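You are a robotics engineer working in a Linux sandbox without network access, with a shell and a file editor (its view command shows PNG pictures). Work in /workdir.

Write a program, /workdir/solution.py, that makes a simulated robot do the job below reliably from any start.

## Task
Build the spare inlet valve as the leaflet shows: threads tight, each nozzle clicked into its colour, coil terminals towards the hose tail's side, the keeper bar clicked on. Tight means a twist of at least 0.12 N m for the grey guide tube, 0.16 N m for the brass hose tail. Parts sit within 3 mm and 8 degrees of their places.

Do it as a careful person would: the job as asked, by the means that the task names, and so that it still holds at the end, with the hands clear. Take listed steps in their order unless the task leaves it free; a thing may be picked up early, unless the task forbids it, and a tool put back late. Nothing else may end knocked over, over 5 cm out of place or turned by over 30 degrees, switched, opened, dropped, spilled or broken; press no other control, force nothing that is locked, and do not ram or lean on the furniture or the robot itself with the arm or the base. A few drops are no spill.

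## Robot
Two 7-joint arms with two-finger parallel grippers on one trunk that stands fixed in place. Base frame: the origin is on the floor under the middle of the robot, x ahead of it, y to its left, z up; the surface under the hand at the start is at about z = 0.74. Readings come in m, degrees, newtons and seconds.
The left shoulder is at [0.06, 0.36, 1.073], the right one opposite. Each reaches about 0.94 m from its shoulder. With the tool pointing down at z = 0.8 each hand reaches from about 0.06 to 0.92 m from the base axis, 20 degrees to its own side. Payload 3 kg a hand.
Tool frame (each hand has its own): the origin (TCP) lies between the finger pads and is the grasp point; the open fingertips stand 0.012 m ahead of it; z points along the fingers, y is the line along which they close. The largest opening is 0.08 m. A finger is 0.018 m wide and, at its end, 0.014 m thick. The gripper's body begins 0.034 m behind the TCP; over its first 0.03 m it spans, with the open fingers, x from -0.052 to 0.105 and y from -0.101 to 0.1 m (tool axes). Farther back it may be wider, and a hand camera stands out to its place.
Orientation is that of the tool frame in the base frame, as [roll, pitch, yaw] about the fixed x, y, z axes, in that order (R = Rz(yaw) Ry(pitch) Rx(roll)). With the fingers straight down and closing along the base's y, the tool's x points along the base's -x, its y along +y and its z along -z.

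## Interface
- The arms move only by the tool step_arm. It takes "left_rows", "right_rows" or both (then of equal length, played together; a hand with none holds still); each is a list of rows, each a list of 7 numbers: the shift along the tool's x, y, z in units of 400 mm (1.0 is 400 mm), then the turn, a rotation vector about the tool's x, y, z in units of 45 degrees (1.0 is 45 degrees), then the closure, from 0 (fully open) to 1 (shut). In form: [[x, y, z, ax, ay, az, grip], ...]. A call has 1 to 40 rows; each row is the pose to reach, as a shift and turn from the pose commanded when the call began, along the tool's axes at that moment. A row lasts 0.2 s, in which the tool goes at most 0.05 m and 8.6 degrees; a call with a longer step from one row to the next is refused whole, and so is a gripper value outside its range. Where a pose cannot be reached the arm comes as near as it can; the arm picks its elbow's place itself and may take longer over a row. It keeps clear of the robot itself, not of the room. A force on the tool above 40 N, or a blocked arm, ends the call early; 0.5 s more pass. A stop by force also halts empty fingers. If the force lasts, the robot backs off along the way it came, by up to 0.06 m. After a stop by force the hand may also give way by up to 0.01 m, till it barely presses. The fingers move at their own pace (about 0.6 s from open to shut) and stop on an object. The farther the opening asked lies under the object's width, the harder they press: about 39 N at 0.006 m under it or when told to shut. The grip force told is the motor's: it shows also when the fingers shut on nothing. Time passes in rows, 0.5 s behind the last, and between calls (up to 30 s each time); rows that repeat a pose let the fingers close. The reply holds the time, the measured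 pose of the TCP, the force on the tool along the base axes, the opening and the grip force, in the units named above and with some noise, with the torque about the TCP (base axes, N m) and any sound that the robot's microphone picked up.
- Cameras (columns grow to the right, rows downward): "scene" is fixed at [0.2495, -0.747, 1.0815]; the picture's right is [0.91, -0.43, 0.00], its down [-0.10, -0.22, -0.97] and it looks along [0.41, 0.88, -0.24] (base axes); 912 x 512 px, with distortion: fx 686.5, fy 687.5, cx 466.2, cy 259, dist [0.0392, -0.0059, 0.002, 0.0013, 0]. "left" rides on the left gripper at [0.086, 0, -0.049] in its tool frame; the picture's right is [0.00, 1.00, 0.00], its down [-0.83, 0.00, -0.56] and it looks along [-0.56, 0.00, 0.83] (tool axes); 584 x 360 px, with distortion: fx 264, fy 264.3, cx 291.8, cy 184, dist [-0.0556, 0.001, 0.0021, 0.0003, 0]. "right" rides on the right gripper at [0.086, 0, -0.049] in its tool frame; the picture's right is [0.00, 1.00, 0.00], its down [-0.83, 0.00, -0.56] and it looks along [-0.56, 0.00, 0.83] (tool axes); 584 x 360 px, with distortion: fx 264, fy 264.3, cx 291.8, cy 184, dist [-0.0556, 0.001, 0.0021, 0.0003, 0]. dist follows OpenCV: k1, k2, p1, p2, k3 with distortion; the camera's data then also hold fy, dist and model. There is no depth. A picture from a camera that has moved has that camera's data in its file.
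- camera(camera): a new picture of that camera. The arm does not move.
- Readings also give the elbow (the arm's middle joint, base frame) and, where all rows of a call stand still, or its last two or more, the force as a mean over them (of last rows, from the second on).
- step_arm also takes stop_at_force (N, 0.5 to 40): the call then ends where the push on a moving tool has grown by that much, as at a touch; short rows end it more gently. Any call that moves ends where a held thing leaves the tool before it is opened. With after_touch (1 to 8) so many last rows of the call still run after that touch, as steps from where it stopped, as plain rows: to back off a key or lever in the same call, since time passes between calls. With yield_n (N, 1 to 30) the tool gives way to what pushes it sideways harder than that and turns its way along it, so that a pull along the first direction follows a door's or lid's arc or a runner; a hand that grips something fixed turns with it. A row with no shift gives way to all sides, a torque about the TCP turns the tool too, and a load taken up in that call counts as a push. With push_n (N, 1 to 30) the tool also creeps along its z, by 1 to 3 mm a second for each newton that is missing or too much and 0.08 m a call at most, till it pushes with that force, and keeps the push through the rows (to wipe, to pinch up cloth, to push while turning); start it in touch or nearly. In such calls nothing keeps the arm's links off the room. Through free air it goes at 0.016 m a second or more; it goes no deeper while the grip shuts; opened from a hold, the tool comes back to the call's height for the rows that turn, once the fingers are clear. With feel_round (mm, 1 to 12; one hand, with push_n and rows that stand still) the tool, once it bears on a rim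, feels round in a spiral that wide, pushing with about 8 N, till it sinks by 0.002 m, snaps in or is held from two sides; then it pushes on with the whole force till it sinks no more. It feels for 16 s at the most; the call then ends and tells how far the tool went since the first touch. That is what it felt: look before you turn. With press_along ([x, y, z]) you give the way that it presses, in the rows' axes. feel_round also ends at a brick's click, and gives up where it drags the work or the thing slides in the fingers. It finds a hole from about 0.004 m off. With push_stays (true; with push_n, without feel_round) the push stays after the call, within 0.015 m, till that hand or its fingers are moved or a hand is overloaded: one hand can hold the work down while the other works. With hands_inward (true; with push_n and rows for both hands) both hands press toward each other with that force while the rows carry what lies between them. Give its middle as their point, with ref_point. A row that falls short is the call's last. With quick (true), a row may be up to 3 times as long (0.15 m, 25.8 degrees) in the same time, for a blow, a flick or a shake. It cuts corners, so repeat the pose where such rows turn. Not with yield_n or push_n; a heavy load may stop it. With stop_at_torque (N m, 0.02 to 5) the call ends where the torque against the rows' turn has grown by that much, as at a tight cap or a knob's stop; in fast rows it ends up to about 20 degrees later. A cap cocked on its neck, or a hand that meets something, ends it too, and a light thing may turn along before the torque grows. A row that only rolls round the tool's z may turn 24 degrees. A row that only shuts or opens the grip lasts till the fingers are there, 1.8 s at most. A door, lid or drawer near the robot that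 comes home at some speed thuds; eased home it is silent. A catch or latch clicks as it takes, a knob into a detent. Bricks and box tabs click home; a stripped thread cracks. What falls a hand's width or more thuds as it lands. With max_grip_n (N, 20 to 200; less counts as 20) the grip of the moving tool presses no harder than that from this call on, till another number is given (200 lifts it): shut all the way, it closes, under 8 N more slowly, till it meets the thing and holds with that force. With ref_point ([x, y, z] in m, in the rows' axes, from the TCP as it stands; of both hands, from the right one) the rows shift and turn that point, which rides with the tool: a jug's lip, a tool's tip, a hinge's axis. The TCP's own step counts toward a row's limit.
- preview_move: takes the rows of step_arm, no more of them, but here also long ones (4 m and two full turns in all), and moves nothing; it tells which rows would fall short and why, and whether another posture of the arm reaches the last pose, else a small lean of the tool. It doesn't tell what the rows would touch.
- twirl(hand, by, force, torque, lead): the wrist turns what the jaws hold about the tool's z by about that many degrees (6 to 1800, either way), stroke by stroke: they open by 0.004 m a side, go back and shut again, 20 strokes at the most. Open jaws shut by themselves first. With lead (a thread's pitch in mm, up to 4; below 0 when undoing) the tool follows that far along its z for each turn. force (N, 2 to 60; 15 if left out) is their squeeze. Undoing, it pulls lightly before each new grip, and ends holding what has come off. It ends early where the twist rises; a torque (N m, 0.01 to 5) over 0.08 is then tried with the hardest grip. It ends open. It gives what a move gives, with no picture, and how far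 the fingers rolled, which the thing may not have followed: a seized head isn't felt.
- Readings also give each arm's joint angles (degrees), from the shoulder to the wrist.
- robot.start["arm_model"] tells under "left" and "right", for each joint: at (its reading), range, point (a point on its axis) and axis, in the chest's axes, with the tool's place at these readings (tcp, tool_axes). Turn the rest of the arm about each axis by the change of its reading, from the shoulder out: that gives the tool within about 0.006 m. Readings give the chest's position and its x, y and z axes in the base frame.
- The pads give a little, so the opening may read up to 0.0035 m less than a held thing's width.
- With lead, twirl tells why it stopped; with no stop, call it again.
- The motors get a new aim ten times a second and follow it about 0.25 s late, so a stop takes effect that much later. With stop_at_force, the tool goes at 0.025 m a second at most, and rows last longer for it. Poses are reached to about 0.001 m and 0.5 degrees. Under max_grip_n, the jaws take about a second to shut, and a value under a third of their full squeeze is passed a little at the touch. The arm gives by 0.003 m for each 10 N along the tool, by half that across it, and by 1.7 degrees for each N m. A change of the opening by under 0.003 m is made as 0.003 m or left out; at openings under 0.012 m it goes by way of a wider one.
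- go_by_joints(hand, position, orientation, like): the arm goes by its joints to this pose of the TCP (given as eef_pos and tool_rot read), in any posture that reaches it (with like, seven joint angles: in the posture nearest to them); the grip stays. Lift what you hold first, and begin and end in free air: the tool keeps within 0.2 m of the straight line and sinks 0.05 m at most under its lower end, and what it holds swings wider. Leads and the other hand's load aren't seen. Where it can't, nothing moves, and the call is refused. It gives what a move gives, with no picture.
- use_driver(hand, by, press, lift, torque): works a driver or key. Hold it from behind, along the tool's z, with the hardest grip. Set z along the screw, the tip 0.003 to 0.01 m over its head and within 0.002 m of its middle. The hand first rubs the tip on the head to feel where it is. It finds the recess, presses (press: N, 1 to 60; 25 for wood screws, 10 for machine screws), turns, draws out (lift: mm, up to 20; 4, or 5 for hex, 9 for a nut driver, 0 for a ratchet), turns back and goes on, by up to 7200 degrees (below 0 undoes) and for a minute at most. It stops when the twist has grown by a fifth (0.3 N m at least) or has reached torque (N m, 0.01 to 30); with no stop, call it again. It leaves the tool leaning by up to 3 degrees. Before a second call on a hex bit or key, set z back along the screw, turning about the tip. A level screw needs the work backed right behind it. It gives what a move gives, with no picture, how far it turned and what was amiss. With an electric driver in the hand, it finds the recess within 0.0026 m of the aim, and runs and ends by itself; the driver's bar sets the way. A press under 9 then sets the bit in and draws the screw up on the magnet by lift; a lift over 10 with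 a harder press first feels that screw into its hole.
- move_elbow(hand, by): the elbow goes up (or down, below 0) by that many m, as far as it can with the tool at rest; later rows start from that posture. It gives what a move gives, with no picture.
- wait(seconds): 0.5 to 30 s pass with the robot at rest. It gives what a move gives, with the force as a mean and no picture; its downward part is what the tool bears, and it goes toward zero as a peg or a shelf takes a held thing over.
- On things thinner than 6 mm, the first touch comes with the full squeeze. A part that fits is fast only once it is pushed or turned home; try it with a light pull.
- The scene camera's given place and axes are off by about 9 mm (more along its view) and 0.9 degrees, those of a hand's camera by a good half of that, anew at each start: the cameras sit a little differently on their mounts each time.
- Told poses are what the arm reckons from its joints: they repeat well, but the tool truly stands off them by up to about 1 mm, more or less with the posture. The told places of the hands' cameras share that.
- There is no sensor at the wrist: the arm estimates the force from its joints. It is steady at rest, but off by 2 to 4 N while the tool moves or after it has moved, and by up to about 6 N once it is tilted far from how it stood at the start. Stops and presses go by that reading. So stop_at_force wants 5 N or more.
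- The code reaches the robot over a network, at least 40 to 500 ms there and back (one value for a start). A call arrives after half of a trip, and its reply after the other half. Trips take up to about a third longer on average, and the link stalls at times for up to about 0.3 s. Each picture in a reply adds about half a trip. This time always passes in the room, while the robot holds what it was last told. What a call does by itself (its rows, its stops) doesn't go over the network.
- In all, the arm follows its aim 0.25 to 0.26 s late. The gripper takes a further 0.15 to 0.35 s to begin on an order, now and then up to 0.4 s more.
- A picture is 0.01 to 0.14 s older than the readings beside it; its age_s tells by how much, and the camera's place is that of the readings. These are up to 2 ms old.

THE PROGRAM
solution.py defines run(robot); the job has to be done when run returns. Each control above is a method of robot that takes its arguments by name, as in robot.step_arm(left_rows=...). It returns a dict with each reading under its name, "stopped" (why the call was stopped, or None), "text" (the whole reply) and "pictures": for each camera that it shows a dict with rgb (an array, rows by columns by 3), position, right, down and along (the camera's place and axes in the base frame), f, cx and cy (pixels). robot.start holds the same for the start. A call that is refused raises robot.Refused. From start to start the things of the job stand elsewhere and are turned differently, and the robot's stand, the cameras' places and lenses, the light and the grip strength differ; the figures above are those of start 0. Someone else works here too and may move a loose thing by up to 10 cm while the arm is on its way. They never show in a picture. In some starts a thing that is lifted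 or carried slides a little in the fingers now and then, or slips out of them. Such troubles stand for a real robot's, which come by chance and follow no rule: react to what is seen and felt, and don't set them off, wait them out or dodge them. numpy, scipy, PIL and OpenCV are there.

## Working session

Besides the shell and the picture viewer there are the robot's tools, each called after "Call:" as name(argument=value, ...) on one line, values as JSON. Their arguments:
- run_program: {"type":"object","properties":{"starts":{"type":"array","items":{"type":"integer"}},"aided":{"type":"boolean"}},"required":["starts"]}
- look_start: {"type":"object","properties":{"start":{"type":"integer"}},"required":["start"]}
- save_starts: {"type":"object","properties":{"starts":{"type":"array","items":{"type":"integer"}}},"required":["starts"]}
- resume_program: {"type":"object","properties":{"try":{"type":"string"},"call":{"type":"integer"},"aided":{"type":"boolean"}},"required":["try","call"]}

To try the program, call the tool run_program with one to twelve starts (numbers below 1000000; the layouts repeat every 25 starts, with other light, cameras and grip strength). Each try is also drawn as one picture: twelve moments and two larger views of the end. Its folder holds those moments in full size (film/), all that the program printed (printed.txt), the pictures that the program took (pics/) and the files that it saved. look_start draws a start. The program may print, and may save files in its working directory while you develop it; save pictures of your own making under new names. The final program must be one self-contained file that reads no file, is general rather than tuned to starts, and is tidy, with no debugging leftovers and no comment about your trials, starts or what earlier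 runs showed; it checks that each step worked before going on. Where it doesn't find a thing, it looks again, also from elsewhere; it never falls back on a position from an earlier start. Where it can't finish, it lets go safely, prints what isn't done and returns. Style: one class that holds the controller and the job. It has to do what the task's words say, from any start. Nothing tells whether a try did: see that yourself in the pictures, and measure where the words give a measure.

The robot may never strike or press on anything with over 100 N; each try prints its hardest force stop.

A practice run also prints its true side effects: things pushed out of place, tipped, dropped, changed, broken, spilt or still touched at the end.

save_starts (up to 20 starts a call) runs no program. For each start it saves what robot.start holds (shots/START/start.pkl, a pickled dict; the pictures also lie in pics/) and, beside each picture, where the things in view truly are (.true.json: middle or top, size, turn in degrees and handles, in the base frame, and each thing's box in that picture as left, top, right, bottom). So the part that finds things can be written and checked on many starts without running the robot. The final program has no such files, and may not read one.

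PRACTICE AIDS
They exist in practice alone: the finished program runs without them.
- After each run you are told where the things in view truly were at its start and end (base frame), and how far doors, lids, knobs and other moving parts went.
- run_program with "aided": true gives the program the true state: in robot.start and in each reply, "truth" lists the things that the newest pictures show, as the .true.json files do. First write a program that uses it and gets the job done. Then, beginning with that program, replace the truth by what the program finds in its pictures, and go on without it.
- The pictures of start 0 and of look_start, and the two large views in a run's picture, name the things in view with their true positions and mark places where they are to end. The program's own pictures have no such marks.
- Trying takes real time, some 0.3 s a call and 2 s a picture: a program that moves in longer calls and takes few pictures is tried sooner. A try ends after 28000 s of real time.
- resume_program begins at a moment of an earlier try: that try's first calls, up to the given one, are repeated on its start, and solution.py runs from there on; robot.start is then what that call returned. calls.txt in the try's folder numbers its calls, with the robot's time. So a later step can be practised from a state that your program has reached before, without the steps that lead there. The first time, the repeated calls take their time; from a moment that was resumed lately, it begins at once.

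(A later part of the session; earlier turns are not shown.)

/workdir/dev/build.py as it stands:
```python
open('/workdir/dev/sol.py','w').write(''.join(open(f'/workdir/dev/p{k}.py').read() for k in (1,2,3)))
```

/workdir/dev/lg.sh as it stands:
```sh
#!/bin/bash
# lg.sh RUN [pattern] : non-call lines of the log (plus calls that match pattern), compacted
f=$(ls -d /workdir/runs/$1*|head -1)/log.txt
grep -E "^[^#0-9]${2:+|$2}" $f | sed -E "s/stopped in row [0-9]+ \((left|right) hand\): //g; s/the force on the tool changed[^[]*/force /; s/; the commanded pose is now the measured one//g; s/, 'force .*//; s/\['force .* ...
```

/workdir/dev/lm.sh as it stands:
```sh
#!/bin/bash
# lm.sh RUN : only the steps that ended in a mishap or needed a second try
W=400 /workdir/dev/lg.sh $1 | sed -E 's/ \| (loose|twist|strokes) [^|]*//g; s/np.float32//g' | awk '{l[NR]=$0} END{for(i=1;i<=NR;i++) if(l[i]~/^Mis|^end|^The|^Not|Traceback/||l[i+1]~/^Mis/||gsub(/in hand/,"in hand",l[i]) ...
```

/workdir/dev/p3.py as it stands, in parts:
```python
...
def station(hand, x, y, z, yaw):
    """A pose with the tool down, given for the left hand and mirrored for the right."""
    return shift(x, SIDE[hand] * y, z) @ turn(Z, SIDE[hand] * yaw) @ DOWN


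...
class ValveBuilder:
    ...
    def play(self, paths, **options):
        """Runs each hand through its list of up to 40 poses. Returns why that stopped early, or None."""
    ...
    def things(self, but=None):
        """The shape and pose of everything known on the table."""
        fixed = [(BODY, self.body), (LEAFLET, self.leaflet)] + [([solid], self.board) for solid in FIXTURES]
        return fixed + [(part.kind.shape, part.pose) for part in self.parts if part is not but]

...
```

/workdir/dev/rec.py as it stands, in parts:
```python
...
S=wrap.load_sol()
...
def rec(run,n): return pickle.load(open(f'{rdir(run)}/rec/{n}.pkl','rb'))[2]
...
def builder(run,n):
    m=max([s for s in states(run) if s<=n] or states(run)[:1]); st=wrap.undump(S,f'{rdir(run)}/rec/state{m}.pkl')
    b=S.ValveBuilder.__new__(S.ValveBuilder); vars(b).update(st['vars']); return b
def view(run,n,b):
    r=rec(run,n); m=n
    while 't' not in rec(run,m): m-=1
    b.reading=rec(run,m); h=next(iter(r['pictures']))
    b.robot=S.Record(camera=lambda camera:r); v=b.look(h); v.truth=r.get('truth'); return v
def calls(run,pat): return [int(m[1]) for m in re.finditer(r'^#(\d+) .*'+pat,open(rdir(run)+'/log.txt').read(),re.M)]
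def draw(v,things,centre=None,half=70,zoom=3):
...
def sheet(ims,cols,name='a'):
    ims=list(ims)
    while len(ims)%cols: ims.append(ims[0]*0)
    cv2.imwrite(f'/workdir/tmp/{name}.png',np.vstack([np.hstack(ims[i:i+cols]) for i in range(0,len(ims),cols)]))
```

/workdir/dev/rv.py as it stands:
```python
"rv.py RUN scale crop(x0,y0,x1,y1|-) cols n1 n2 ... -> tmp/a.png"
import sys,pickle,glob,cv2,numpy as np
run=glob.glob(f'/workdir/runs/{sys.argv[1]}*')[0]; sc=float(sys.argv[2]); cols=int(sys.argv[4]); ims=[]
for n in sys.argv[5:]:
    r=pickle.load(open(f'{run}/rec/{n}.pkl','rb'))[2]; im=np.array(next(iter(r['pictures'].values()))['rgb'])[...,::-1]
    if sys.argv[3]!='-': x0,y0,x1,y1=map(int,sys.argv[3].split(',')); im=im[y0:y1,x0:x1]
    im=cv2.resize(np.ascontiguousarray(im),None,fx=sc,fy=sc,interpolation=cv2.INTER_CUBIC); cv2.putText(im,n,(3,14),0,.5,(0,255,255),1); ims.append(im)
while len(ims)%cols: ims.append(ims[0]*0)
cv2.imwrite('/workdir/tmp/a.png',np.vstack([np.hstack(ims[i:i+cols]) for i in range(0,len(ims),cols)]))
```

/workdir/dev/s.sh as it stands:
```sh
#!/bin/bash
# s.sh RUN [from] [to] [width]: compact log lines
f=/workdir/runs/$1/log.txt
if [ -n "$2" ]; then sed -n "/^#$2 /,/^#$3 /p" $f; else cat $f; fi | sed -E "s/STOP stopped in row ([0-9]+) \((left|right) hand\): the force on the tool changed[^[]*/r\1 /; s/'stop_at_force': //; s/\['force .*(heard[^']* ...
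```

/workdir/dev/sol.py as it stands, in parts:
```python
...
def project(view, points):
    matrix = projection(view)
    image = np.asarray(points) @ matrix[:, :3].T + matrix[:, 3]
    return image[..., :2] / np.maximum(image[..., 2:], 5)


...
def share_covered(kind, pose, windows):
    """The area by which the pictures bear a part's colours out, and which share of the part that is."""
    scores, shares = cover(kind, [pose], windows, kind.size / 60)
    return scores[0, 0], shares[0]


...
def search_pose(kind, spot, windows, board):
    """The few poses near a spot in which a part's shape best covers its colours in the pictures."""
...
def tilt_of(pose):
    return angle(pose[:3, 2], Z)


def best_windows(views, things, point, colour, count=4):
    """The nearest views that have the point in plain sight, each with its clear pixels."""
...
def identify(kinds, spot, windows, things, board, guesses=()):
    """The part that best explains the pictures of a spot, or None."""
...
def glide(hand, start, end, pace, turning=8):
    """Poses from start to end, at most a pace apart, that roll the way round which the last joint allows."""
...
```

```bash
cd /workdir; dev/s.sh 019_start9 | grep -v "tour\|look\|follow"
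```

```text
=== room state405
=== advance yellow nozzle state405 real 0 cpu 1
#407 t999 park L[0] 480.2,470.2,960.1 F-0,-1,-1 w20.6/0 
inspect 0.97 0.45 [ 0.33 -0.17  0.05 -0.12  0.11  0.19] 1
route yellow nozzle [ 524.39 -342.09  747.92] 92.57 9.71 right  handover seat
#413 t1011 reach_for><genexpr>>feel R[8] 520.8,-346.0,752.6 F-1,1,1 w17.1/0 {8}
#414 t1012 grip R[1] 520.8,-345.9,752.7 F-1,1,1 w5.8/35
handover [767.92  20.28 823.14] [-0.23  0.18  0.31  0.07 -2.42 -0.14] 0.95 0.52
#423 t1039 reach_for><genexpr>>feel L[7] 767.2,38.9,834.7 F-2,-0,1 w23.8/0 {8}
#424 t1041 grip L[1] 767.3,39.1,834.7 F-2,0,1 w12.8/36
#425 t1042 grip R[1] 767.8,13.7,824.9 F-2,0,-0 w13.9/0
#429 t1056 feel L[13] 669.0,-14.0,805.4 F0,0,1 w12.8/35 {6} r9 
foot [1.23]
#430 t1057 press L[1] 669.0,-13.9,805.4 F-2,-1,3 w12.8/35
#431 t1058 press L[1] 669.1,-13.9,805.3 F-2,-1,5 w12.8/35
#432 t1059 press L[1] 669.1,-14.1,804.3 F-3,-0,8 w12.8/35
#433 t1060 press L[1] 669.0,-14.0,804.0 F-2,-0,9 w12.8/36
#434 t1060 press L[1] 668.9,-13.7,803.3 F-3,-0,10 w12.8/35
#435 t1061 press L[1] 669.2,-13.9,802.8 F-6,1,13 w12.8/35
#436 t1062 press L[1] 669.1,-13.8,802.5 F-4,1,14 w12.8/35
#437 t1063 press L[1] 669.3,-13.9,802.2 F-5,3,16 w12.8/35
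#438 t1064 press L[1] 669.3,-13.9,801.8 F-6,3,18 w12.8/35
#439 t1065 press L[1] 669.1,-13.9,799.5 F-5,3,16 w12.8/35
#440 t1066 press L[1] 669.4,-14.0,798.2 F-5,3,16 w12.8/35 ['heard: snap']
#441 t1067 press L[3] 669.4,-13.9,798.1 F-2,-2,2 w12.8/35
click True -0.57
#442 t1068 grip L[1] 669.7,-12.8,796.8 F-0,0,-1 w20.9/0
review body [-0.41 -0.71  0.01] 0.42
yell [ 0.34  0.12 -0.25  0.45 -0.27 -0.  ] 0.95 0.57 []
#449 t1083 feel L[8] 683.0,-58.8,914.8 F0,0,-2 w80.0/0 {20}
#451 t1090 park L[0] 479.9,470.5,960.3 F-0,0,-1 w80.0/0 
The valve is built.
end 451 1089.9 118.31
```

```bash
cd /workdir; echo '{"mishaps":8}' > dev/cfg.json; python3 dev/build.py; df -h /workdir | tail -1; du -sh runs
```

```text
/dev/vda        252G  4.6G   77G   6% /
3.1G	runs
```

Call:
run_program(starts=[33,29,31,12,13,14])

```text
start 33: the program ran to its end; ended at 2192 s after 811 calls; force stops 0; side effects: valve guide0 on the floor; picture: runs/020_start33/film.png
truly, at the start (base frame, m): diaphragm plunger middle [0.468, 0.03, 0.747], turned -102.0 degrees; blue solenoid coil middle [0.467, -0.145, 0.754], turned 95.0 degrees; diaphragm plunger middle [0.761, 0.122, 0.764], turned 173.0 degrees; blue solenoid coil middle [0.6, -0.055, 0.766], turned -90.0 degrees; diaphragm plunger middle [0.758, 0.183, 0.764], turned 71.0 degrees; blue solenoid coil middle [0.762, -0.057, 0.766], turned -18.0 degrees; diaphragm plunger middle [0.517, 0.228, 0.764], turned 115.0 degrees; blue solenoid coil middle [0.757, 0.016, 0.766], turned 174.0 degrees; orange inlet strainer middle [0.645, 0.296, 0.765], turned 8.0 degrees; grey guide tube middle [0.5, 0.36, 0.764], turned 89.0 degrees; red flow nozzle middle [0.537, -0.22, 0.747], turned -80.0 degrees; grey guide tube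 middle [0.598, 0.345, 0.779], turned -90.0 degrees; yellow flow nozzle middle [0.558, -0.181, 0.758], turned 160.0 degrees; grey guide tube middle [0.628, 0.408, 0.758], turned -90.0 degrees; green flow nozzle middle [0.614, -0.23, 0.747], turned -167.0 degrees; grey guide tube middle [0.756, 0.442, 0.753], turned 124.0 degrees
truly, at the end (base frame, m): diaphragm plunger middle [0.658, 0.032, 0.792], turned -15.0 degrees; blue solenoid coil middle [0.467, -0.145, 0.754], turned 95.0 degrees; blue solenoid coil middle [0.6, -0.055, 0.766], turned -90.0 degrees; blue solenoid coil middle [0.762, -0.057, 0.766], turned -18.0 degrees; blue solenoid coil middle [0.757, 0.016, 0.766], turned 174.0 degrees; red flow nozzle middle [0.537, -0.22, 0.747], turned -80.0 degrees; grey guide tube middle [0.658, 0.188, 0.803], turned -90.0 degrees; yellow flow nozzle middle [0.558, -0.182, 0.758], turned -110.0 degrees; grey guide tube middle [0.658, 0.136, 0.803], turned 58.0 degrees; green flow nozzle middle [0.614, -0.23, 0.747], turned -167.0 degrees; grey guide tube middle [0.658, 0.084, 0.803], turned 45.0 degrees; blue flow nozzle middle [0.643, -0.255, 0.747], turned -103.0 degrees; brass hose tail middle [0.71, 0.11, 0.794], turned -166.0 degrees; black keeper bar middle [0.543, 0.11, 0.763], turned -90.0 degrees; inlet valve body middle [0.667, 0.11, 0.769], turned -90.0 degrees; inlet valve work board middle [0.628, 0.11, 0.751], turned -90.0 degrees
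mishaps 8 done 9 real 2717 MB 317

start 29: the program ran to its end; ended at 1403 s after 585 calls; force stops 0; side effects: none; picture: runs/020_start29/film.png
truly, at the start (base frame, m): diaphragm plunger middle [0.654, 0.126, 0.764], turned -143.0 degrees; blue solenoid coil middle [0.522, -0.204, 0.766], turned -110.0 degrees; diaphragm plunger middle [0.722, 0.131, 0.764], turned 44.0 degrees; blue solenoid coil middle [0.621, -0.275, 0.766], turned 90.0 degrees; diaphragm plunger middle [0.457, 0.012, 0.747], turned -117.0 degrees; blue solenoid coil middle [0.762, -0.264, 0.766], turned -6.0 degrees; diaphragm plunger middle [0.76, 0.034, 0.764], turned 47.0 degrees; blue solenoid coil middle [0.738, -0.191, 0.766], turned 64.0 degrees; orange inlet strainer middle [0.501, 0.099, 0.765], turned -32.0 degrees; grey guide tube middle [0.538, 0.195, 0.779], turned -90.0 degrees; red flow nozzle middle [0.741, -0.379, 0.747], turned -107.0 degrees; grey guide tube middle [0.598, 0.195, 0.779], turned -90.0 degrees; yellow flow nozzle middle [0.716, -0.31, 0.758], turned -128.0 degrees; grey guide tube middle [0.614, 0.242, 0.764], turned 4.0 degrees; green flow nozzle middle [0.581, -0.37, 0.747], turned 144.0 degrees; grey guide tube middle [0.749, 0.326, 0.753], turned 155.0 degrees
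truly, at the end (base frame, m): blue solenoid coil middle [0.664, -0.066, 0.805], turned -91.0 degrees; blue solenoid coil middle [0.664, -0.118, 0.805], turned -91.0 degrees; grey guide tube middle [0.658, -0.066, 0.803], turned 17.0 degrees; grey guide tube middle [0.658, -0.118, 0.803], turned 12.0 degrees; blue flow nozzle middle [0.617, -0.118, 0.787], turned -3.0 degrees; brass hose tail middle [0.71, -0.04, 0.794], turned 176.0 degrees; black keeper bar middle [0.658, -0.04, 0.825], turned -90.0 degrees
mishaps 0 done 19 real 2075 MB 217

start 31: the program ran to its end; ended at 1678 s after 609 calls; force stops 0; side effects: none; picture: runs/020_start31/film.png
truly, at the start (base frame, m): diaphragm plunger middle [0.546, 0.309, 0.764], turned 174.0 degrees; blue solenoid coil middle [0.546, -0.094, 0.766], turned 149.0 degrees; diaphragm plunger middle [0.711, 0.236, 0.764], turned 47.0 degrees; blue solenoid coil middle [0.661, -0.079, 0.766], turned 118.0 degrees; diaphragm plunger middle [0.643, 0.284, 0.764], turned -139.0 degrees; blue solenoid coil middle [0.753, -0.138, 0.766], turned -45.0 degrees; diaphragm plunger middle [0.546, 0.199, 0.764], turned -111.0 degrees; blue solenoid coil middle [0.828, -0.037, 0.76], turned -164.0 degrees; orange inlet strainer middle [0.589, 0.284, 0.765], turned -56.0 degrees; grey guide tube middle [0.544, 0.149, 0.757], turned 120.0 degrees; red flow nozzle middle [0.736, -0.293, 0.747], turned -122.0 degrees; grey guide tube middle [0.685, 0.354, 0.764], turned -92.0 degrees; yellow flow nozzle middle [0.573, -0.246, 0.758], turned 88.0 degrees; grey guide tube middle [0.708, 0.295, 0.779], turned -90.0 degrees; green flow nozzle middle [0.608, -0.237, 0.758], turned 32.0 degrees; grey guide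 tube middle [0.868, 0.311, 0.753], turned -98.0 degrees
truly, at the end (base frame, m): blue solenoid coil middle [0.546, -0.094, 0.766], turned 149.0 degrees; blue solenoid coil middle [0.661, -0.079, 0.766], turned 118.0 degrees; blue solenoid coil middle [0.753, -0.138, 0.766], turned -45.0 degrees; blue solenoid coil middle [0.608, -0.145, 0.766], turned -136.0 degrees; grey guide tube middle [0.709, 0.034, 0.803], turned -30.0 degrees; red flow nozzle middle [0.668, 0.138, 0.786], turned -17.0 degrees; grey guide tube middle [0.709, 0.086, 0.803], turned 11.0 degrees; yellow flow nozzle middle [0.669, 0.086, 0.786], turned -15.0 degrees; grey guide tube middle [0.709, 0.138, 0.803], turned -31.0 degrees; green flow nozzle middle [0.668, 0.034, 0.787], turned 6.0 degrees; grey guide tube middle [0.708, -0.018, 0.803], turned 46.0 degrees; blue flow nozzle middle [0.738, -0.202, 0.77], turned 96.0 degrees; brass hose tail middle [0.761, 0.06, 0.794], turned -165.0 degrees; black keeper bar middle [0.593, 0.06, 0.763], turned -90.0 degrees; inlet valve body middle [0.717, 0.06, 0.769], turned -90.0 degrees; inlet valve work board middle [0.678, 0.06, 0.751], turned -90.0 degrees
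mishaps 8 done 13 real 2391 MB 218

start 12: the program ran to its end; ended at 1784 s after 586 calls; force stops 0; side effects: none; picture: runs/020_start12/film.png
truly, at the start (base frame, m): diaphragm plunger middle [0.533, 0.042, 0.754], turned -60.0 degrees; blue solenoid coil middle [0.617, -0.205, 0.766], turned 169.0 degrees; diaphragm plunger middle [0.743, 0.26, 0.764], turned -134.0 degrees; blue solenoid coil middle [0.703, -0.21, 0.766], turned -1.0 degrees; diaphragm plunger middle [0.845, 0.18, 0.747], turned -96.0 degrees; blue solenoid coil middle [0.761, -0.259, 0.766], turned 92.0 degrees; diaphragm plunger middle [0.733, 0.146, 0.764], turned 43.0 degrees; blue solenoid coil middle [0.788, -0.188, 0.766], turned -34.0 degrees; orange inlet strainer middle [0.7, 0.306, 0.749], turned 179.0 degrees; grey guide tube middle [0.544, 0.147, 0.758], turned -110.0 degrees; red flow nozzle middle [0.732, -0.357, 0.75], turned 47.0 degrees; grey guide tube middle [0.646, 0.27, 0.759], turned 70.0 degrees; yellow flow nozzle middle [0.629, -0.327, 0.758], turned -129.0 degrees; grey guide tube middle [0.708, 0.195, 0.779], turned -90.0 degrees; green flow nozzle middle [0.556, -0.31, 0.758], turned -44.0 degrees; grey guide tube middle [0.856, 0.228, 0.753], turned -16.0 degrees
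truly, at the end (base frame, m): diaphragm plunger middle [0.533, 0.042, 0.754], turned -60.0 degrees; blue solenoid coil middle [0.617, -0.205, 0.766], turned 169.0 degrees; diaphragm plunger middle [0.743, 0.26, 0.764], turned -134.0 degrees; blue solenoid coil middle [0.703, -0.21, 0.766], turned -1.0 degrees; diaphragm plunger middle [0.845, 0.18, 0.747], turned -96.0 degrees; blue solenoid coil middle [0.761, -0.259, 0.766], turned 92.0 degrees; diaphragm plunger middle [0.733, 0.146, 0.764], turned 43.0 degrees; blue solenoid coil middle [0.788, -0.188, 0.766], turned -34.0 degrees; orange inlet strainer middle [0.7, 0.306, 0.749], turned 179.0 degrees; grey guide tube middle [0.544, 0.147, 0.758], turned -110.0 degrees; red flow nozzle middle [0.732, -0.357, 0.75], turned 47.0 degrees; grey guide tube middle [0.646, 0.27, 0.759], turned 70.0 degrees; yellow flow nozzle middle [0.629, -0.327, 0.758], turned -129.0 degrees; grey guide tube middle [0.708, 0.195, 0.779], turned -90.0 degrees; green flow nozzle middle [0.556, -0.31, 0.758], turned -44.0 degrees; grey guide tube middle [0.856, 0.228, 0.753], turned -16.0 degrees
mishaps 8 done 0 real 2180 MB 347

start 13: the program ran to its end; ended at 1434 s after 600 calls; force stops 0; side effects: none; picture: runs/020_start13/film.png
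truly, at the start (base frame, m): diaphragm plunger middle [0.505, -0.059, 0.747], turned -84.0 degrees; blue solenoid coil middle [0.564, -0.271, 0.766], turned -122.0 degrees; diaphragm plunger middle [0.7, 0.087, 0.764], turned 131.0 degrees; blue solenoid coil middle [0.691, -0.257, 0.766], turned 10.0 degrees; diaphragm plunger middle [0.837, 0.045, 0.747], turned 104.0 degrees; blue solenoid coil middle [0.753, -0.309, 0.766], turned -176.0 degrees; diaphragm plunger middle [0.753, 0.095, 0.764], turned 44.0 degrees; blue solenoid coil middle [0.77, -0.255, 0.766], turned -90.0 degrees; orange inlet strainer middle [0.823, 0.139, 0.754], turned 81.0 degrees; grey guide tube middle [0.846, 0.005, 0.753], turned -9.0 degrees; red flow nozzle middle [0.85, -0.401, 0.747], turned 50.0 degrees; grey guide tube middle [0.648, 0.145, 0.779], turned -90.0 degrees; yellow flow nozzle middle [0.797, -0.351, 0.758], turned -160.0 degrees; grey guide tube middle [0.707, 0.189, 0.764], turned 125.0 degrees; green flow nozzle middle [0.515, -0.353, 0.747], turned -139.0 degrees; grey guide tube middle [0.768, 0.145, 0.779], turned -90.0 degrees
truly, at the end (base frame, m): blue solenoid coil middle [0.715, -0.012, 0.805], turned -92.0 degrees; blue solenoid coil middle [0.715, -0.064, 0.805], turned -89.0 degrees; blue solenoid coil middle [0.715, -0.116, 0.805], turned -92.0 degrees; blue solenoid coil middle [0.715, -0.168, 0.805], turned -90.0 degrees; grey guide tube middle [0.708, -0.168, 0.803], turned 180.0 degrees; red flow nozzle middle [0.669, -0.012, 0.787], turned 66.0 degrees; grey guide tube middle [0.708, -0.012, 0.803], turned -45.0 degrees; yellow flow nozzle middle [0.669, -0.064, 0.787], turned -11.0 degrees; grey guide tube middle [0.708, -0.116, 0.803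], turned 33.0 degrees; green flow nozzle middle [0.668, -0.116, 0.787], turned 107.0 degrees; grey guide tube middle [0.708, -0.064, 0.803], turned -90.0 degrees; blue flow nozzle middle [0.668, -0.168, 0.786], turned 63.0 degrees; brass hose tail middle [0.76, -0.09, 0.794], turned -7.0 degrees; black keeper bar middle [0.708, -0.09, 0.825], turned -90.0 degrees
mishaps 0 done 19 real 2161 MB 220

start 14: the program ran to its end; ended at 1568 s after 646 calls; force stops 0; side effects: none; picture: runs/020_start14/film.png
truly, at the start (base frame, m): diaphragm plunger middle [0.466, -0.118, 0.747], turned 96.0 degrees; blue solenoid coil middle [0.594, -0.236, 0.766], turned -114.0 degrees; diaphragm plunger middle [0.538, 0.12, 0.764], turned 179.0 degrees; blue solenoid coil middle [0.676, -0.201, 0.766], turned -51.0 degrees; diaphragm plunger middle [0.497, -0.009, 0.764], turned 26.0 degrees; blue solenoid coil middle [0.765, -0.273, 0.766], turned -94.0 degrees; diaphragm plunger middle [0.76, 0.04, 0.764], turned -163.0 degrees; blue solenoid coil middle [0.758, -0.202, 0.766], turned -61.0 degrees; orange inlet strainer middle [0.566, 0.081, 0.765], turned 127.0 degrees; grey guide tube middle [0.535, 0.173, 0.764], turned 26.0 degrees; red flow nozzle middle [0.617, -0.344, 0.758], turned 158.0 degrees; grey guide tube middle [0.595, 0.209, 0.764], turned -144.0 degrees; yellow flow nozzle middle [0.643, -0.387, 0.747], turned -113.0 degrees; grey guide tube middle [0.658, 0.195, 0.779], turned -90.0 degrees; green flow nozzle middle [0.681, -0.398, 0.747], turned -95.0 degrees; grey guide tube middle [0.634, 0.309, 0.753], turned -151.0 degrees
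truly, at the end (base frame, m): blue solenoid coil middle [0.665, 0.038, 0.805], turned -91.0 degrees; blue solenoid coil middle [0.665, -0.065, 0.805], turned -90.0 degrees; blue solenoid coil middle [0.665, -0.118, 0.805], turned -90.0 degrees; grey guide tube middle [0.658, -0.066, 0.803], turned -17.0 degrees; red flow nozzle middle [0.618, 0.039, 0.787], turned -32.0 degrees; green flow nozzle middle [0.618, -0.066, 0.787], turned 0.0 degrees; grey guide tube middle [0.658, -0.118, 0.803], turned 92.0 degrees; blue flow nozzle middle [0.618, -0.117, 0.786], turned 3.0 degrees; brass hose tail middle [0.71, -0.04, 0.794], turned 179.0 degrees; black keeper bar middle [0.658, -0.04, 0.825], turned -90.0 degrees
mishaps 2 done 19 real 2345 MB 220
```

```bash
cd /workdir; for s in 31 14; do echo == $s; C=330 dev/lm.sh 020_start$s; done; echo == 12; W=300 dev/lg.sh 020_start12 | head -8 | cut -c1-900;  grep -E "^(4|8|64|2|32|1|16) " runs/020_start12/log.txt | grep -E "^4 " | head -20; grep -n thud runs/020_start33/log.txt | cut -c1-150
```

```text
== 31
= guide tube state145
Mishap: the guide tube is not where it was. | MISHAP at 149 
= blue nozzle state457 | inspect 0.9 0.5 [-0.1 -0.0 0.1 -0.0 0.4 -0.7] 1 | route blue nozzle [751.2 -227.5 758.2] 90.4 15.6 right rough 
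Mishap: the blue nozzle slipped in the right hand. | MISHAP at 468 
= blue nozzle state489
Mishap: the blue nozzle cannot be reached. | MISHAP at 489 
= blue nozzle state509
Mishap: the blue nozzle cannot be reached. | MISHAP at 509 
= blue nozzle state530 | inspect 0.9 0.5 [-2.8 -1.4 7.5 23.5 25.3 5.6] 1
Mishap: the blue nozzle cannot be reached. | MISHAP at 536 
= blue nozzle state556
Mishap: the blue nozzle cannot be reached. | MISHAP at 556 
= blue nozzle state576 | inspect 0.9 0.5 [-2.9 -1.4 7.3 23.4 24.1 6.0] 1
Mishap: the blue nozzle cannot be reached. | MISHAP at 581 
= blue nozzle state601 | inspect 0.9 0.5 [-2.1 -1.5 6.8 23.1 24.9 7.4] 1
Mishap: the blue nozzle cannot be reached. | MISHAP at 609 
end 609 1676.9 2390.63
== 14
 | leaflet 36.32 | body right [658.0 -39.9 751.1] 0.55 | body left [654.8 -47.0 751.4] 0.22
Mishap: the two cameras disagree on the valve body's place. | MISHAP at 26  | leaflet 51.27 | body right [657.9 -39.8 750.9] 0.55 | body left [658.0 -40.4 751.0] 0.53 | [0.8 0.9 0.8 0.8] [0 0 0 0.] | missing []
= strainer state54
Mishap: the strainer is not where it was. | MISHAP at 58 
The valve is built.
end 646 1567.4 2344.59
== 12
 | leaflet 42.9 | body right [707.8 -39.6 750.7] 0.51 | body left [707.9 -40.5 751.1] 0.56 | [0.7 0.9 0.8 0.8] [0 0 0 0.] | missing ['strainer'] | missing ['strainer'] | missing ['strainer']
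=== room state77
= strainer state77
Mishap: no strainer was found. | MISHAP at 77 
review body [-0.3 0.5 0.1] 0.56 | missing ['strainer'] | missing ['strainer'] | missing ['strainer']
=== room state150
= strainer state150
Mishap: no strainer was found. | MISHAP at 150 
4 0.72 [697. 310. 758.] None
4 0.32 [699. 311. 751.] None
4 0.31 [700. 311. 751.] None
4 1.57 [699. 310. 755.] None
4 0.53 [699. 311. 751.] None
4 0.71 [700. 309. 752.] None
4 1.59 [699. 309. 755.] None
4 0.57 [699. 311. 751.] None
4 0.71 [700. 309. 751.] None
4 1.55 [699. 310. 755.] None
4 0.54 [700. 311. 751.] None
4 0.64 [700. 310. 751.] None
4 1.54 [698. 309. 755.] None
4 0.59 [699. 311. 751.] None
4 0.67 [700. 310. 751.] None
4 1.52 [698. 309. 754.] None
4 0.55 [699. 311. 750.] None
4 0.62 [699. 310. 751.] None
4 1.52 [698. 309. 754.] None
4 0.57 [699. 310. 751.] None
```

```bash
cd /workdir/dev; cat > t_x.py <<'E'
from rec import *
np.set_printoptions(precision=1,suppress=True,linewidth=200)
run='020_start12'; b=builder(run,77)
cs=[c for c in calls(run,' cam ') if c<=77]; vs=[view(run,c,b) for c in cs]
spot=np.array([699,309,752.]); th=b.things()
W=S.best_windows(vs,th,spot,S.ORANGE)
S.DBG=2
f=S.identify([S.STRAINER],spot,W,th,b.board)
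P=S.search_pose(S.STRAINER,spot,W,b.board)
print([S.share_covered(S.STRAINER,p,W) for p in P],[(S.tilt_of(p),p[:3,3]) for p in P])
ims=[draw(v,[(S.STRAINER.shape,P[0])],spot,half=40,zoom=4) for v,c in W]
for v,c in W:
    u=S.Record(**vars(v)); u.rgb=v.rgb*(0.35+0.65*c[...,None]); u.rgb[(v.bits&S.ORANGE>0)&(c>0)]=(255,0,255); ims.append(draw(u,[],spot,half=40,zoom=4))
sheet(ims,len(W))
E
python3 t_x.py
```

```text
     strainer 244 0.51 0.62 1.0 91 89
     strainer 243 0.51 0.62 1.0 91 89
     strainer 247 0.51 0.62 1.0 91 89
[(np.float64(271.35677678087023), np.float64(0.5271046550016507)), (np.float64(263.655903120931), np.float64(0.5188279141498522)), (np.float64(264.2154212253147), np.float64(0.5224881641241452))] [(np.float64(83.0), array([700.4, 293. , 747.7])), (np.float64(89.00000000000001), array([700.4, 292.5, 748.4])), (np.float64(84.00000000000001), array([700.4, 293. , 748.1]))]
```

View /workdir/tmp/a.png

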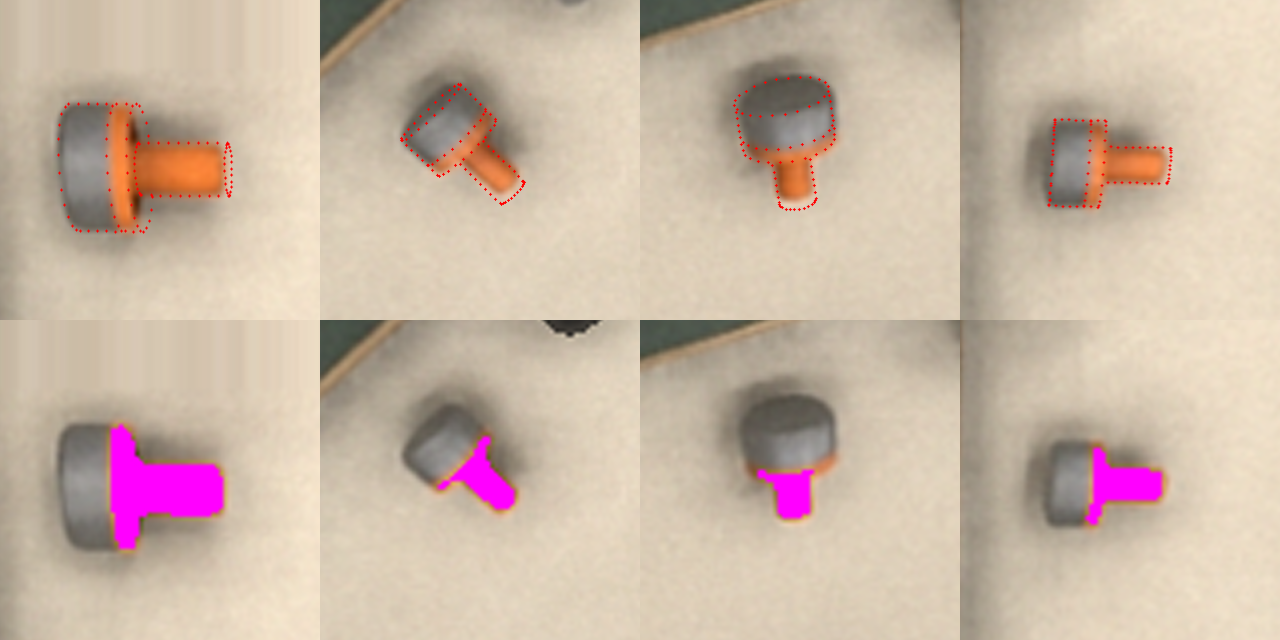

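```bash
cd /workdir; dev/s.sh 020_start31 458 472 150; cd dev; python3 rv.py 020_start31 1 - 2 $(grep -E "inspect>look" ../runs/020_start31/log.txt | awk '{n=substr($1,2)+0; if(n>457&&n<537) print n}')
```

```text
#458 t1170 follow L[19] 479.5,471.2,954.5 F-1,0,-1 w20.6/0
#459 t1171 follow L[1] 480.6,470.4,960.6 F-1,0,-1 w20.6/0
#460 t1173 park L[0] 480.0,469.7,959.7 F-0,-0,-1 w20.6/0 
#461 t1177 follow R[16] 762.7,-227.8,820.4 F0,1,0 w43.7/0
#462 look cam right
#463 t1182 follow R[16] 761.7,-231.3,804.0 F1,1,2 w43.7/0
#464 look cam right
inspect 0.99 0.54 [-0.12 -0.08  0.15 -0.04  0.45 -0.78] 1
route blue nozzle [ 751.29 -227.55  758.24] 90.45 15.65 right rough  
#465 t1186 follow R[2] 761.1,-232.0,791.8 F0,-0,0 w29.8/0
#466 t1188 reach_for><genexpr>>feel R[8] 761.9,-231.5,763.9 F1,2,2 w29.8/0 {8}
#467 t1190 grip R[1] 761.7,-231.5,763.6 F0,1,2 w19.3/33
#468 t1192 follow R[40] 711.9,-179.4,788.7 F1,-0,1 w0.0/25 STOP stopped in row 9 (right hand): the held thing left the tool; the commanded pose is now
Mishap: the blue nozzle slipped in the right hand.
MISHAP at 468 
#469 t1194 grip R[1] 711.9,-179.0,788.4 F1,-1,1 w8.0/0
#470 t1196 feel R[8] 711.9,-179.8,824.0 F0,-1,-2 w8.0/0 {20}
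#471 t1201 follow R[17] 479.6,-470.5,960.1 F1,1,1 w8.0/0
#472 t1206 follow L[18] 683.1,60.6,879.4 F0,-0,-2 w79.8/0
```

View /workdir/tmp/a.png

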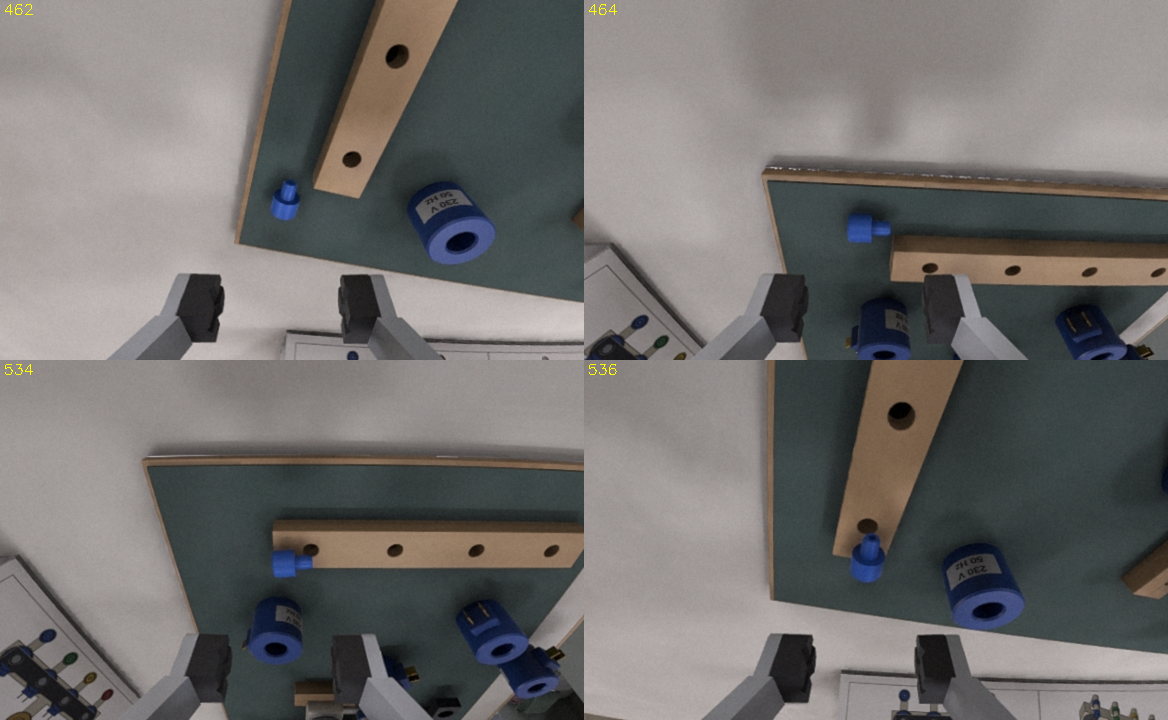

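```bash
cd /workdir; W=200 dev/lg.sh 020_start33 | head -24 | cut -c1-220; grep -n "heard" runs/020_start33/log.txt | cut -c1-60 | head; grep -n "thud" runs/017_start8/log.txt runs/016_start8/log.txt| cut -c1-150; cat dev/tt.py
```

```text
 | leaflet 49.0 | body right [658.5 109.3 751.1] 0.53 | body left [657.6 110.1 751.0] 0.52 | [0.8 0.9 0.8 0.8] [0 0 0 0.] | missing []
=== room state26
= strainer state26
Mishap: the strainer is not where it was. | MISHAP at 30 
review body [-0.4 0.3 0.0] 0.58 | missing ['guide tube'] | missing ['guide tube'] | missing ['guide tube']
=== room state103
= strainer state103 | inspect 0.9 0.3 [0.0 -0.1 0 0 0 0.0] 1 | route strainer [692.4 328.5 751.0] 0.0 0.5 left seat | foot [-0.0]
review body [-0.3 0.2 -0.0] 0.56 | stra [-0.7 0.2 -1.2 -0.2 0.7 0] 0.7 0.5 []
= hose tail state120 | inspect 0.8 0.2 [0.2 0.1 0.0 0 0 0] 1 | route hose tail [567.8 395.0 751.1] 0.0 0.4 left seat | foot [0.5] | strokes left 180 0.0 | twist 1260 [0.2 0.0 0.0] | twist 1440 [0.3 0.0 -0.0]
review body [0.2 0.1 -0.2] 0.54 | hose [-0.3 -0.0 -0.4 0.1 1.0 0] 0.7 0.3 []
= plunger state174 | inspect 0.9 0.3 [0.5 -0.0 0 0 0 120.6] 1 | route plunger [517.0 227.9 751.1] 0.0 0.7 left seat | foot [0.1]
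= plunger state184 | inspect 0.9 0.4 [0.1 -0.1 0.0 0 0 0] 1 | route plunger [757.7 182.9 751.1] 0.0 0.2 left seat | foot [0.4]
= plunger state194 | inspect 0.9 0.4 [0.2 -0.1 0.0 0 0 59.3] 1 | route plunger [760.7 122.1 751.1] 0.0 0.2 left seat | foot [0.1]
= plunger state204 | inspect 0.9 0.5 [-0.2 0.2 -0.7 0.1 1.8 -1.1] 1 | route plunger [480.2 30.8 750.9] 105.0 4.4 left handover seat | handover [717.9 140.6 824.4] [0 0.9 0.6 1.0 5.2 0.8] 0.7 0.37 | foot [7.3 0.5]
review body [1.0 -0.5 -0.0] 0.53 | plun [-0.3 0.7 -0.4 0.7 0.0 0] 0.9 0.4 [] | plun [-0.2 -0.4 -0.2 -1.1 -0.6 0] 0.9 0.4 [] | plun [0.3 0.4 -0.6 0.4 -0.8 0] 0.9 0.4 [] | plun [-0.6 -0.0 -0.9 -0.3 0.9 0] 0.9 0.4 []
= guide tube state235 | inspect 0.9 0.3 [-0.1 0.2 0.0 0 0 -149.9] 1 | route guide tube [597.3 345.4 751.0] 0.0 0.3 left seat | foot [13.7 -0.4] | strokes left 180 0.0 | twist 1080 [0.1 0.2 0.2]
= guide tube state274 | inspect 0.9 0.3 [-2.5 0.0 0.0 0.6 0 1.3] 1 | route guide tube [625.2 435.8 757.6] 90.3 2.2 left handover seat | handover [618.2 290.1 806.9] [1.0 0.9 -0.3 1.4 -1.1 0.2] 0.9 0.35 | foot [-2.2] | st
= guide tube state322 | inspect 0.9 0.5 [0.3 -0.3 0.1 -0.0 -0.3 0] 1 | route guide tube [782.3 437.0 760.9] 105.6 7.3 left handover seat | handover [617.9 259.4 793.9] [-2.2 1.2 1.7 -0.2 -0.1 0.9] 0.9 0.33 | foot [7.8 0.
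= guide tube state374
Mishap: no guide tube was found. | MISHAP at 374 
review body [-0.9 0.4 0.0] 0.53 | missing ['guide tube'] | missing ['guide tube'] | missing ['guide tube']
=== room state447
= guide tube state447
Mishap: no guide tube was found. | MISHAP at 447 
runs/017_start8/log.txt:71:#35 t99 enter>touch>feel L[16] 710.2,109.7,802.7 F0,-1,0 Tz0.06 w6.6/36 {'stop_at_force': 6} STOP stopped in row 16 (left h
runs/017_start8/log.txt:73:#36 t100 seat_held>let_go>grip L[1] 710.2,109.7,802.7 F0,-1,0 Tz0.05 w14.8/0 ['heard: thud']
runs/016_start8/log.txt:71:#37 t95 insert>lower>feel L[15] 710.1,110.0,803.2 F-0,0,2 Tz0.12 w6.6/36 {'stop_at_force': 6} STOP stopped in row 15 (left 
runs/016_start8/log.txt:73:#38 t97 insert>let_go>grip L[1] 709.8,109.8,803.1 F-1,0,-0 Tz0.11 w14.8/0 ['heard: thud']
"tt.py RUN namepart x y : track of a thing in the truth"
from rec import *
run,name=sys.argv[1:3]; last=None
for n in range(1,2000):
    f=f'{rdir(run)}/rec/{n}.pkl'
    if not os.path.exists(f): continue
    nm,kw,r=pickle.load(open(f,'rb'))
    if nm!='camera': continue
    T=[(np.round(np.array(t['centre'])*1000).astype(int).tolist(),round(t.get('tilt',0))) for t in r.get('truth') or [] if name in t['name']]
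    seen=getattr(S,'seen',[]); S.seen=seen
    new=[t for t in T if not any(np.abs(np.subtract(t[0],s[0])).max()<=3 for s in seen)]
    if new: print(n,new); seen+=new
```

```bash
cd /workdir/dev; cat > t_x.py <<'E'
from rec import *
np.set_printoptions(precision=1,suppress=True,linewidth=200)
ims=[]
for run,last in (('020_start33',50),('017_start8',42)):
    b=builder(run,26); spot=np.array([500,360,764.]); t=0
    for n in range(1,last):
        r=rec(run,n); t=r.get('t',t)
        if r.get('heard') : print(run,n,t,r['heard'])
        if r.get('pictures') and 'left' in r['pictures']:
            v=view(run,n,b); p=S.project(v,spot)
            if 5<p[0]<580 and 5<p[1]<355:
                im=draw(v,[],spot,half=50,zoom=2).copy(); cv2.putText(im,f'{run[-2:]} #{n} t{t:.0f}',(3,14),0,.5,(0,255,255)); ims.append(im)
                if r.get('truth'): print(n,t,[(x['centre'],x['yaw'],x['tilt']) for x in r['truth'] if 'tube' in x['name'] and x['centre'][0]<.55])
sheet(ims,7)
E
python3 t_x.py; ../dev/s.sh 020_start33 24 34 | grep -v "^[0-9]"
```

```text
2 2.2 [([0.5, 0.36, 0.764], 89.0, 105)]
8 8.9 [([0.5, 0.36, 0.764], 89.0, 105)]
26 44.5 [([0.5, 0.36, 0.764], 89.0, 105)]
017_start8 35 98.7 thud
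017_start8 36 100.3 thud
#24 look cam left
#25 t46 follow L[12] 631.9,89.8,879.7 F-1,1,1 w80.0/0
#26 look cam left
body left [657.62 110.16 751.08] 0.52
[0.87 0.92 0.84 0.81] [0. 0. 0. 0.]
missing []
=== room state26
=== advance strainer state26 real 105 cpu 30
#27 t79 follow L[18] 644.8,296.0,826.4 F-1,1,2 w32.4/0
#28 look cam left
#29 t83 follow L[15] 645.1,296.0,821.3 F-1,0,2 w32.4/0
#30 look cam left
Mishap: the strainer is not where it was.
MISHAP at 30 
#31 t86 feel L[8] 645.1,296.5,856.3 F-2,1,-1 w32.4/0 {20}
#32 t89 follow L[12] 479.3,469.7,959.9 F-1,-0,0 w32.4/0
#33 t93 follow L[15] 633.4,109.5,880.1 F-0,0,1 w80.0/0
#34 look cam left
```

View /workdir/tmp/a.png

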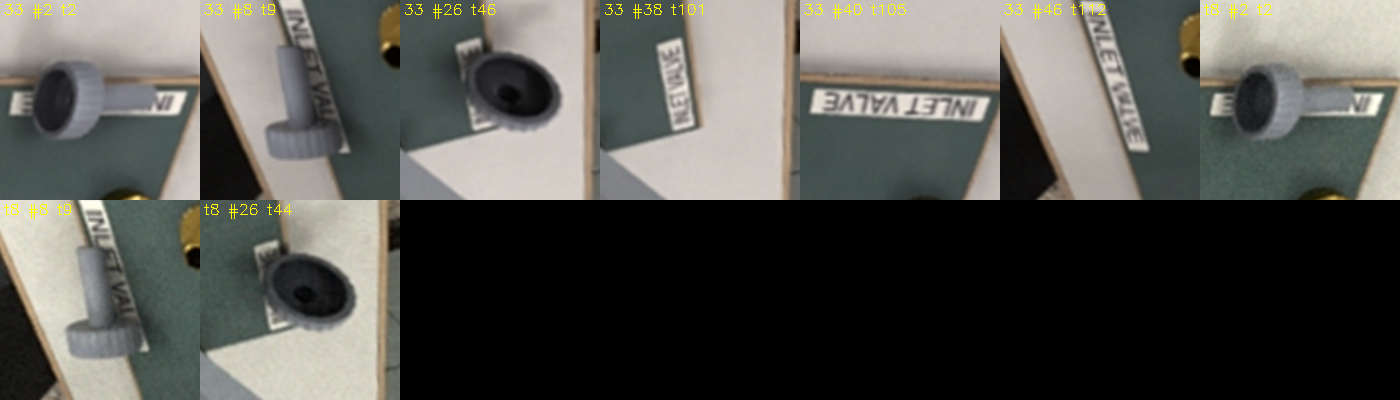

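```bash
cd /workdir; cat > dev/pr_wait.py <<'E'
b.play({'left':S.glide('left',b.aim['left'],S.station('left',520,360,900,0),45)})
for k in range(30):
    r=px.wait(seconds=6); c=px.camera(camera='left')
    print('T',r['t'],r.get('heard'),[(x['centre'],x['yaw'],x['tilt']) for x in c.get('truth') or [] if 'tube' in x['name'] and x['centre'][0]<.55])
E
echo '{"probe":"/workdir/dev/pr_wait.py"}' > dev/cfg.json
```

```text
(no output)
```

Call:
run_program(starts=[8], aided=true)

```text
start 8: the program ran to its end; ended at 209 s after 61 calls; force stops 0; side effects: none; picture: runs/021_start8/film.png
truly, at the start (base frame, m): diaphragm plunger middle [0.468, 0.03, 0.747], turned -102.0 degrees; blue solenoid coil middle [0.467, -0.145, 0.754], turned 95.0 degrees; diaphragm plunger middle [0.761, 0.122, 0.764], turned 173.0 degrees; blue solenoid coil middle [0.6, -0.055, 0.766], turned -90.0 degrees; diaphragm plunger middle [0.758, 0.183, 0.764], turned 71.0 degrees; blue solenoid coil middle [0.762, -0.057, 0.766], turned -18.0 degrees; diaphragm plunger middle [0.517, 0.228, 0.764], turned 115.0 degrees; blue solenoid coil middle [0.757, 0.016, 0.766], turned 174.0 degrees; orange inlet strainer middle [0.645, 0.296, 0.765], turned 8.0 degrees; grey guide tube middle [0.5, 0.36, 0.764], turned 89.0 degrees; red flow nozzle middle [0.537, -0.22, 0.747], turned -80.0 degrees; grey guide tube middle [0.598, 0.345, 0.779], turned -90.0 degrees; yellow flow nozzle middle [0.558, -0.181, 0.758], turned 160.0 degrees; grey guide tube middle [0.628, 0.408, 0.758], turned -90.0 degrees; green flow nozzle middle [0.614, -0.23, 0.747], turned -167.0 degrees; grey guide tube middle [0.756, 0.442, 0.753], turned 124.0 degrees
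truly, at the end (base frame, m): diaphragm plunger middle [0.468, 0.03, 0.747], turned -102.0 degrees; blue solenoid coil middle [0.467, -0.145, 0.754], turned 95.0 degrees; diaphragm plunger middle [0.761, 0.122, 0.764], turned 173.0 degrees; blue solenoid coil middle [0.6, -0.055, 0.766], turned -90.0 degrees; diaphragm plunger middle [0.758, 0.183, 0.764], turned 71.0 degrees; blue solenoid coil middle [0.762, -0.057, 0.766], turned -18.0 degrees; diaphragm plunger middle [0.517, 0.228, 0.764], turned 115.0 degrees; blue solenoid coil middle [0.757, 0.016, 0.766], turned 174.0 degrees; orange inlet strainer middle [0.645, 0.296, 0.765], turned 8.0 degrees; grey guide tube middle [0.5, 0.36, 0.764], turned 89.0 degrees; red flow nozzle middle [0.537, -0.22, 0.747], turned -80.0 degrees; grey guide tube middle [0.598, 0.345, 0.779], turned -90.0 degrees; yellow flow nozzle middle [0.558, -0.181, 0.758], turned 160.0 degrees; grey guide tube middle [0.628, 0.408, 0.758], turned -90.0 degrees; green flow nozzle middle [0.614, -0.23, 0.747], turned -167.0 degrees; grey guide tube middle [0.756, 0.442, 0.753], turned 124.0 degrees
mishaps 0 done 0 real 138 MB 127
```

```bash
cd /workdir; grep "^T" runs/021_start8/log.txt
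```

```text
T 8.6 None [([0.5, 0.36, 0.764], 89.0, 105)]
T 15.5 None [([0.5, 0.36, 0.764], 89.0, 105)]
T 22.4 None [([0.5, 0.36, 0.764], 89.0, 105)]
T 29.3 None [([0.5, 0.36, 0.764], 89.0, 105)]
T 36.3 None [([0.5, 0.36, 0.764], 89.0, 105)]
T 43.2 None [([0.5, 0.36, 0.764], 89.0, 105)]
T 50.2 None [([0.5, 0.36, 0.764], 89.0, 105)]
T 57.1 None [([0.5, 0.36, 0.764], 89.0, 105)]
T 64.0 None [([0.5, 0.36, 0.764], 89.0, 105)]
T 70.9 None [([0.5, 0.36, 0.764], 89.0, 105)]
T 77.8 None [([0.5, 0.36, 0.764], 89.0, 105)]
T 84.7 None [([0.5, 0.36, 0.764], 89.0, 105)]
T 91.6 None [([0.5, 0.36, 0.764], 89.0, 105)]
T 98.5 None [([0.5, 0.36, 0.764], 89.0, 105)]
T 105.4 None [([0.5, 0.36, 0.764], 89.0, 105)]
T 112.3 None [([0.5, 0.36, 0.764], 89.0, 105)]
T 119.2 None [([0.5, 0.36, 0.764], 89.0, 105)]
T 126.2 None [([0.5, 0.36, 0.764], 89.0, 105)]
T 133.1 None [([0.5, 0.36, 0.764], 89.0, 105)]
T 140.0 None [([0.5, 0.36, 0.764], 89.0, 105)]
T 146.9 None [([0.5, 0.36, 0.764], 89.0, 105)]
T 153.8 None [([0.5, 0.36, 0.764], 89.0, 105)]
T 160.7 None [([0.5, 0.36, 0.764], 89.0, 105)]
T 167.6 None [([0.5, 0.36, 0.764], 89.0, 105)]
T 174.5 None [([0.5, 0.36, 0.764], 89.0, 105)]
T 181.4 None [([0.5, 0.36, 0.764], 89.0, 105)]
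T 188.4 None [([0.5, 0.36, 0.764], 89.0, 105)]
T 195.3 None [([0.5, 0.36, 0.764], 89.0, 105)]
T 202.2 None [([0.5, 0.36, 0.764], 89.0, 105)]
T 209.1 None [([0.5, 0.36, 0.764], 89.0, 105)]
```

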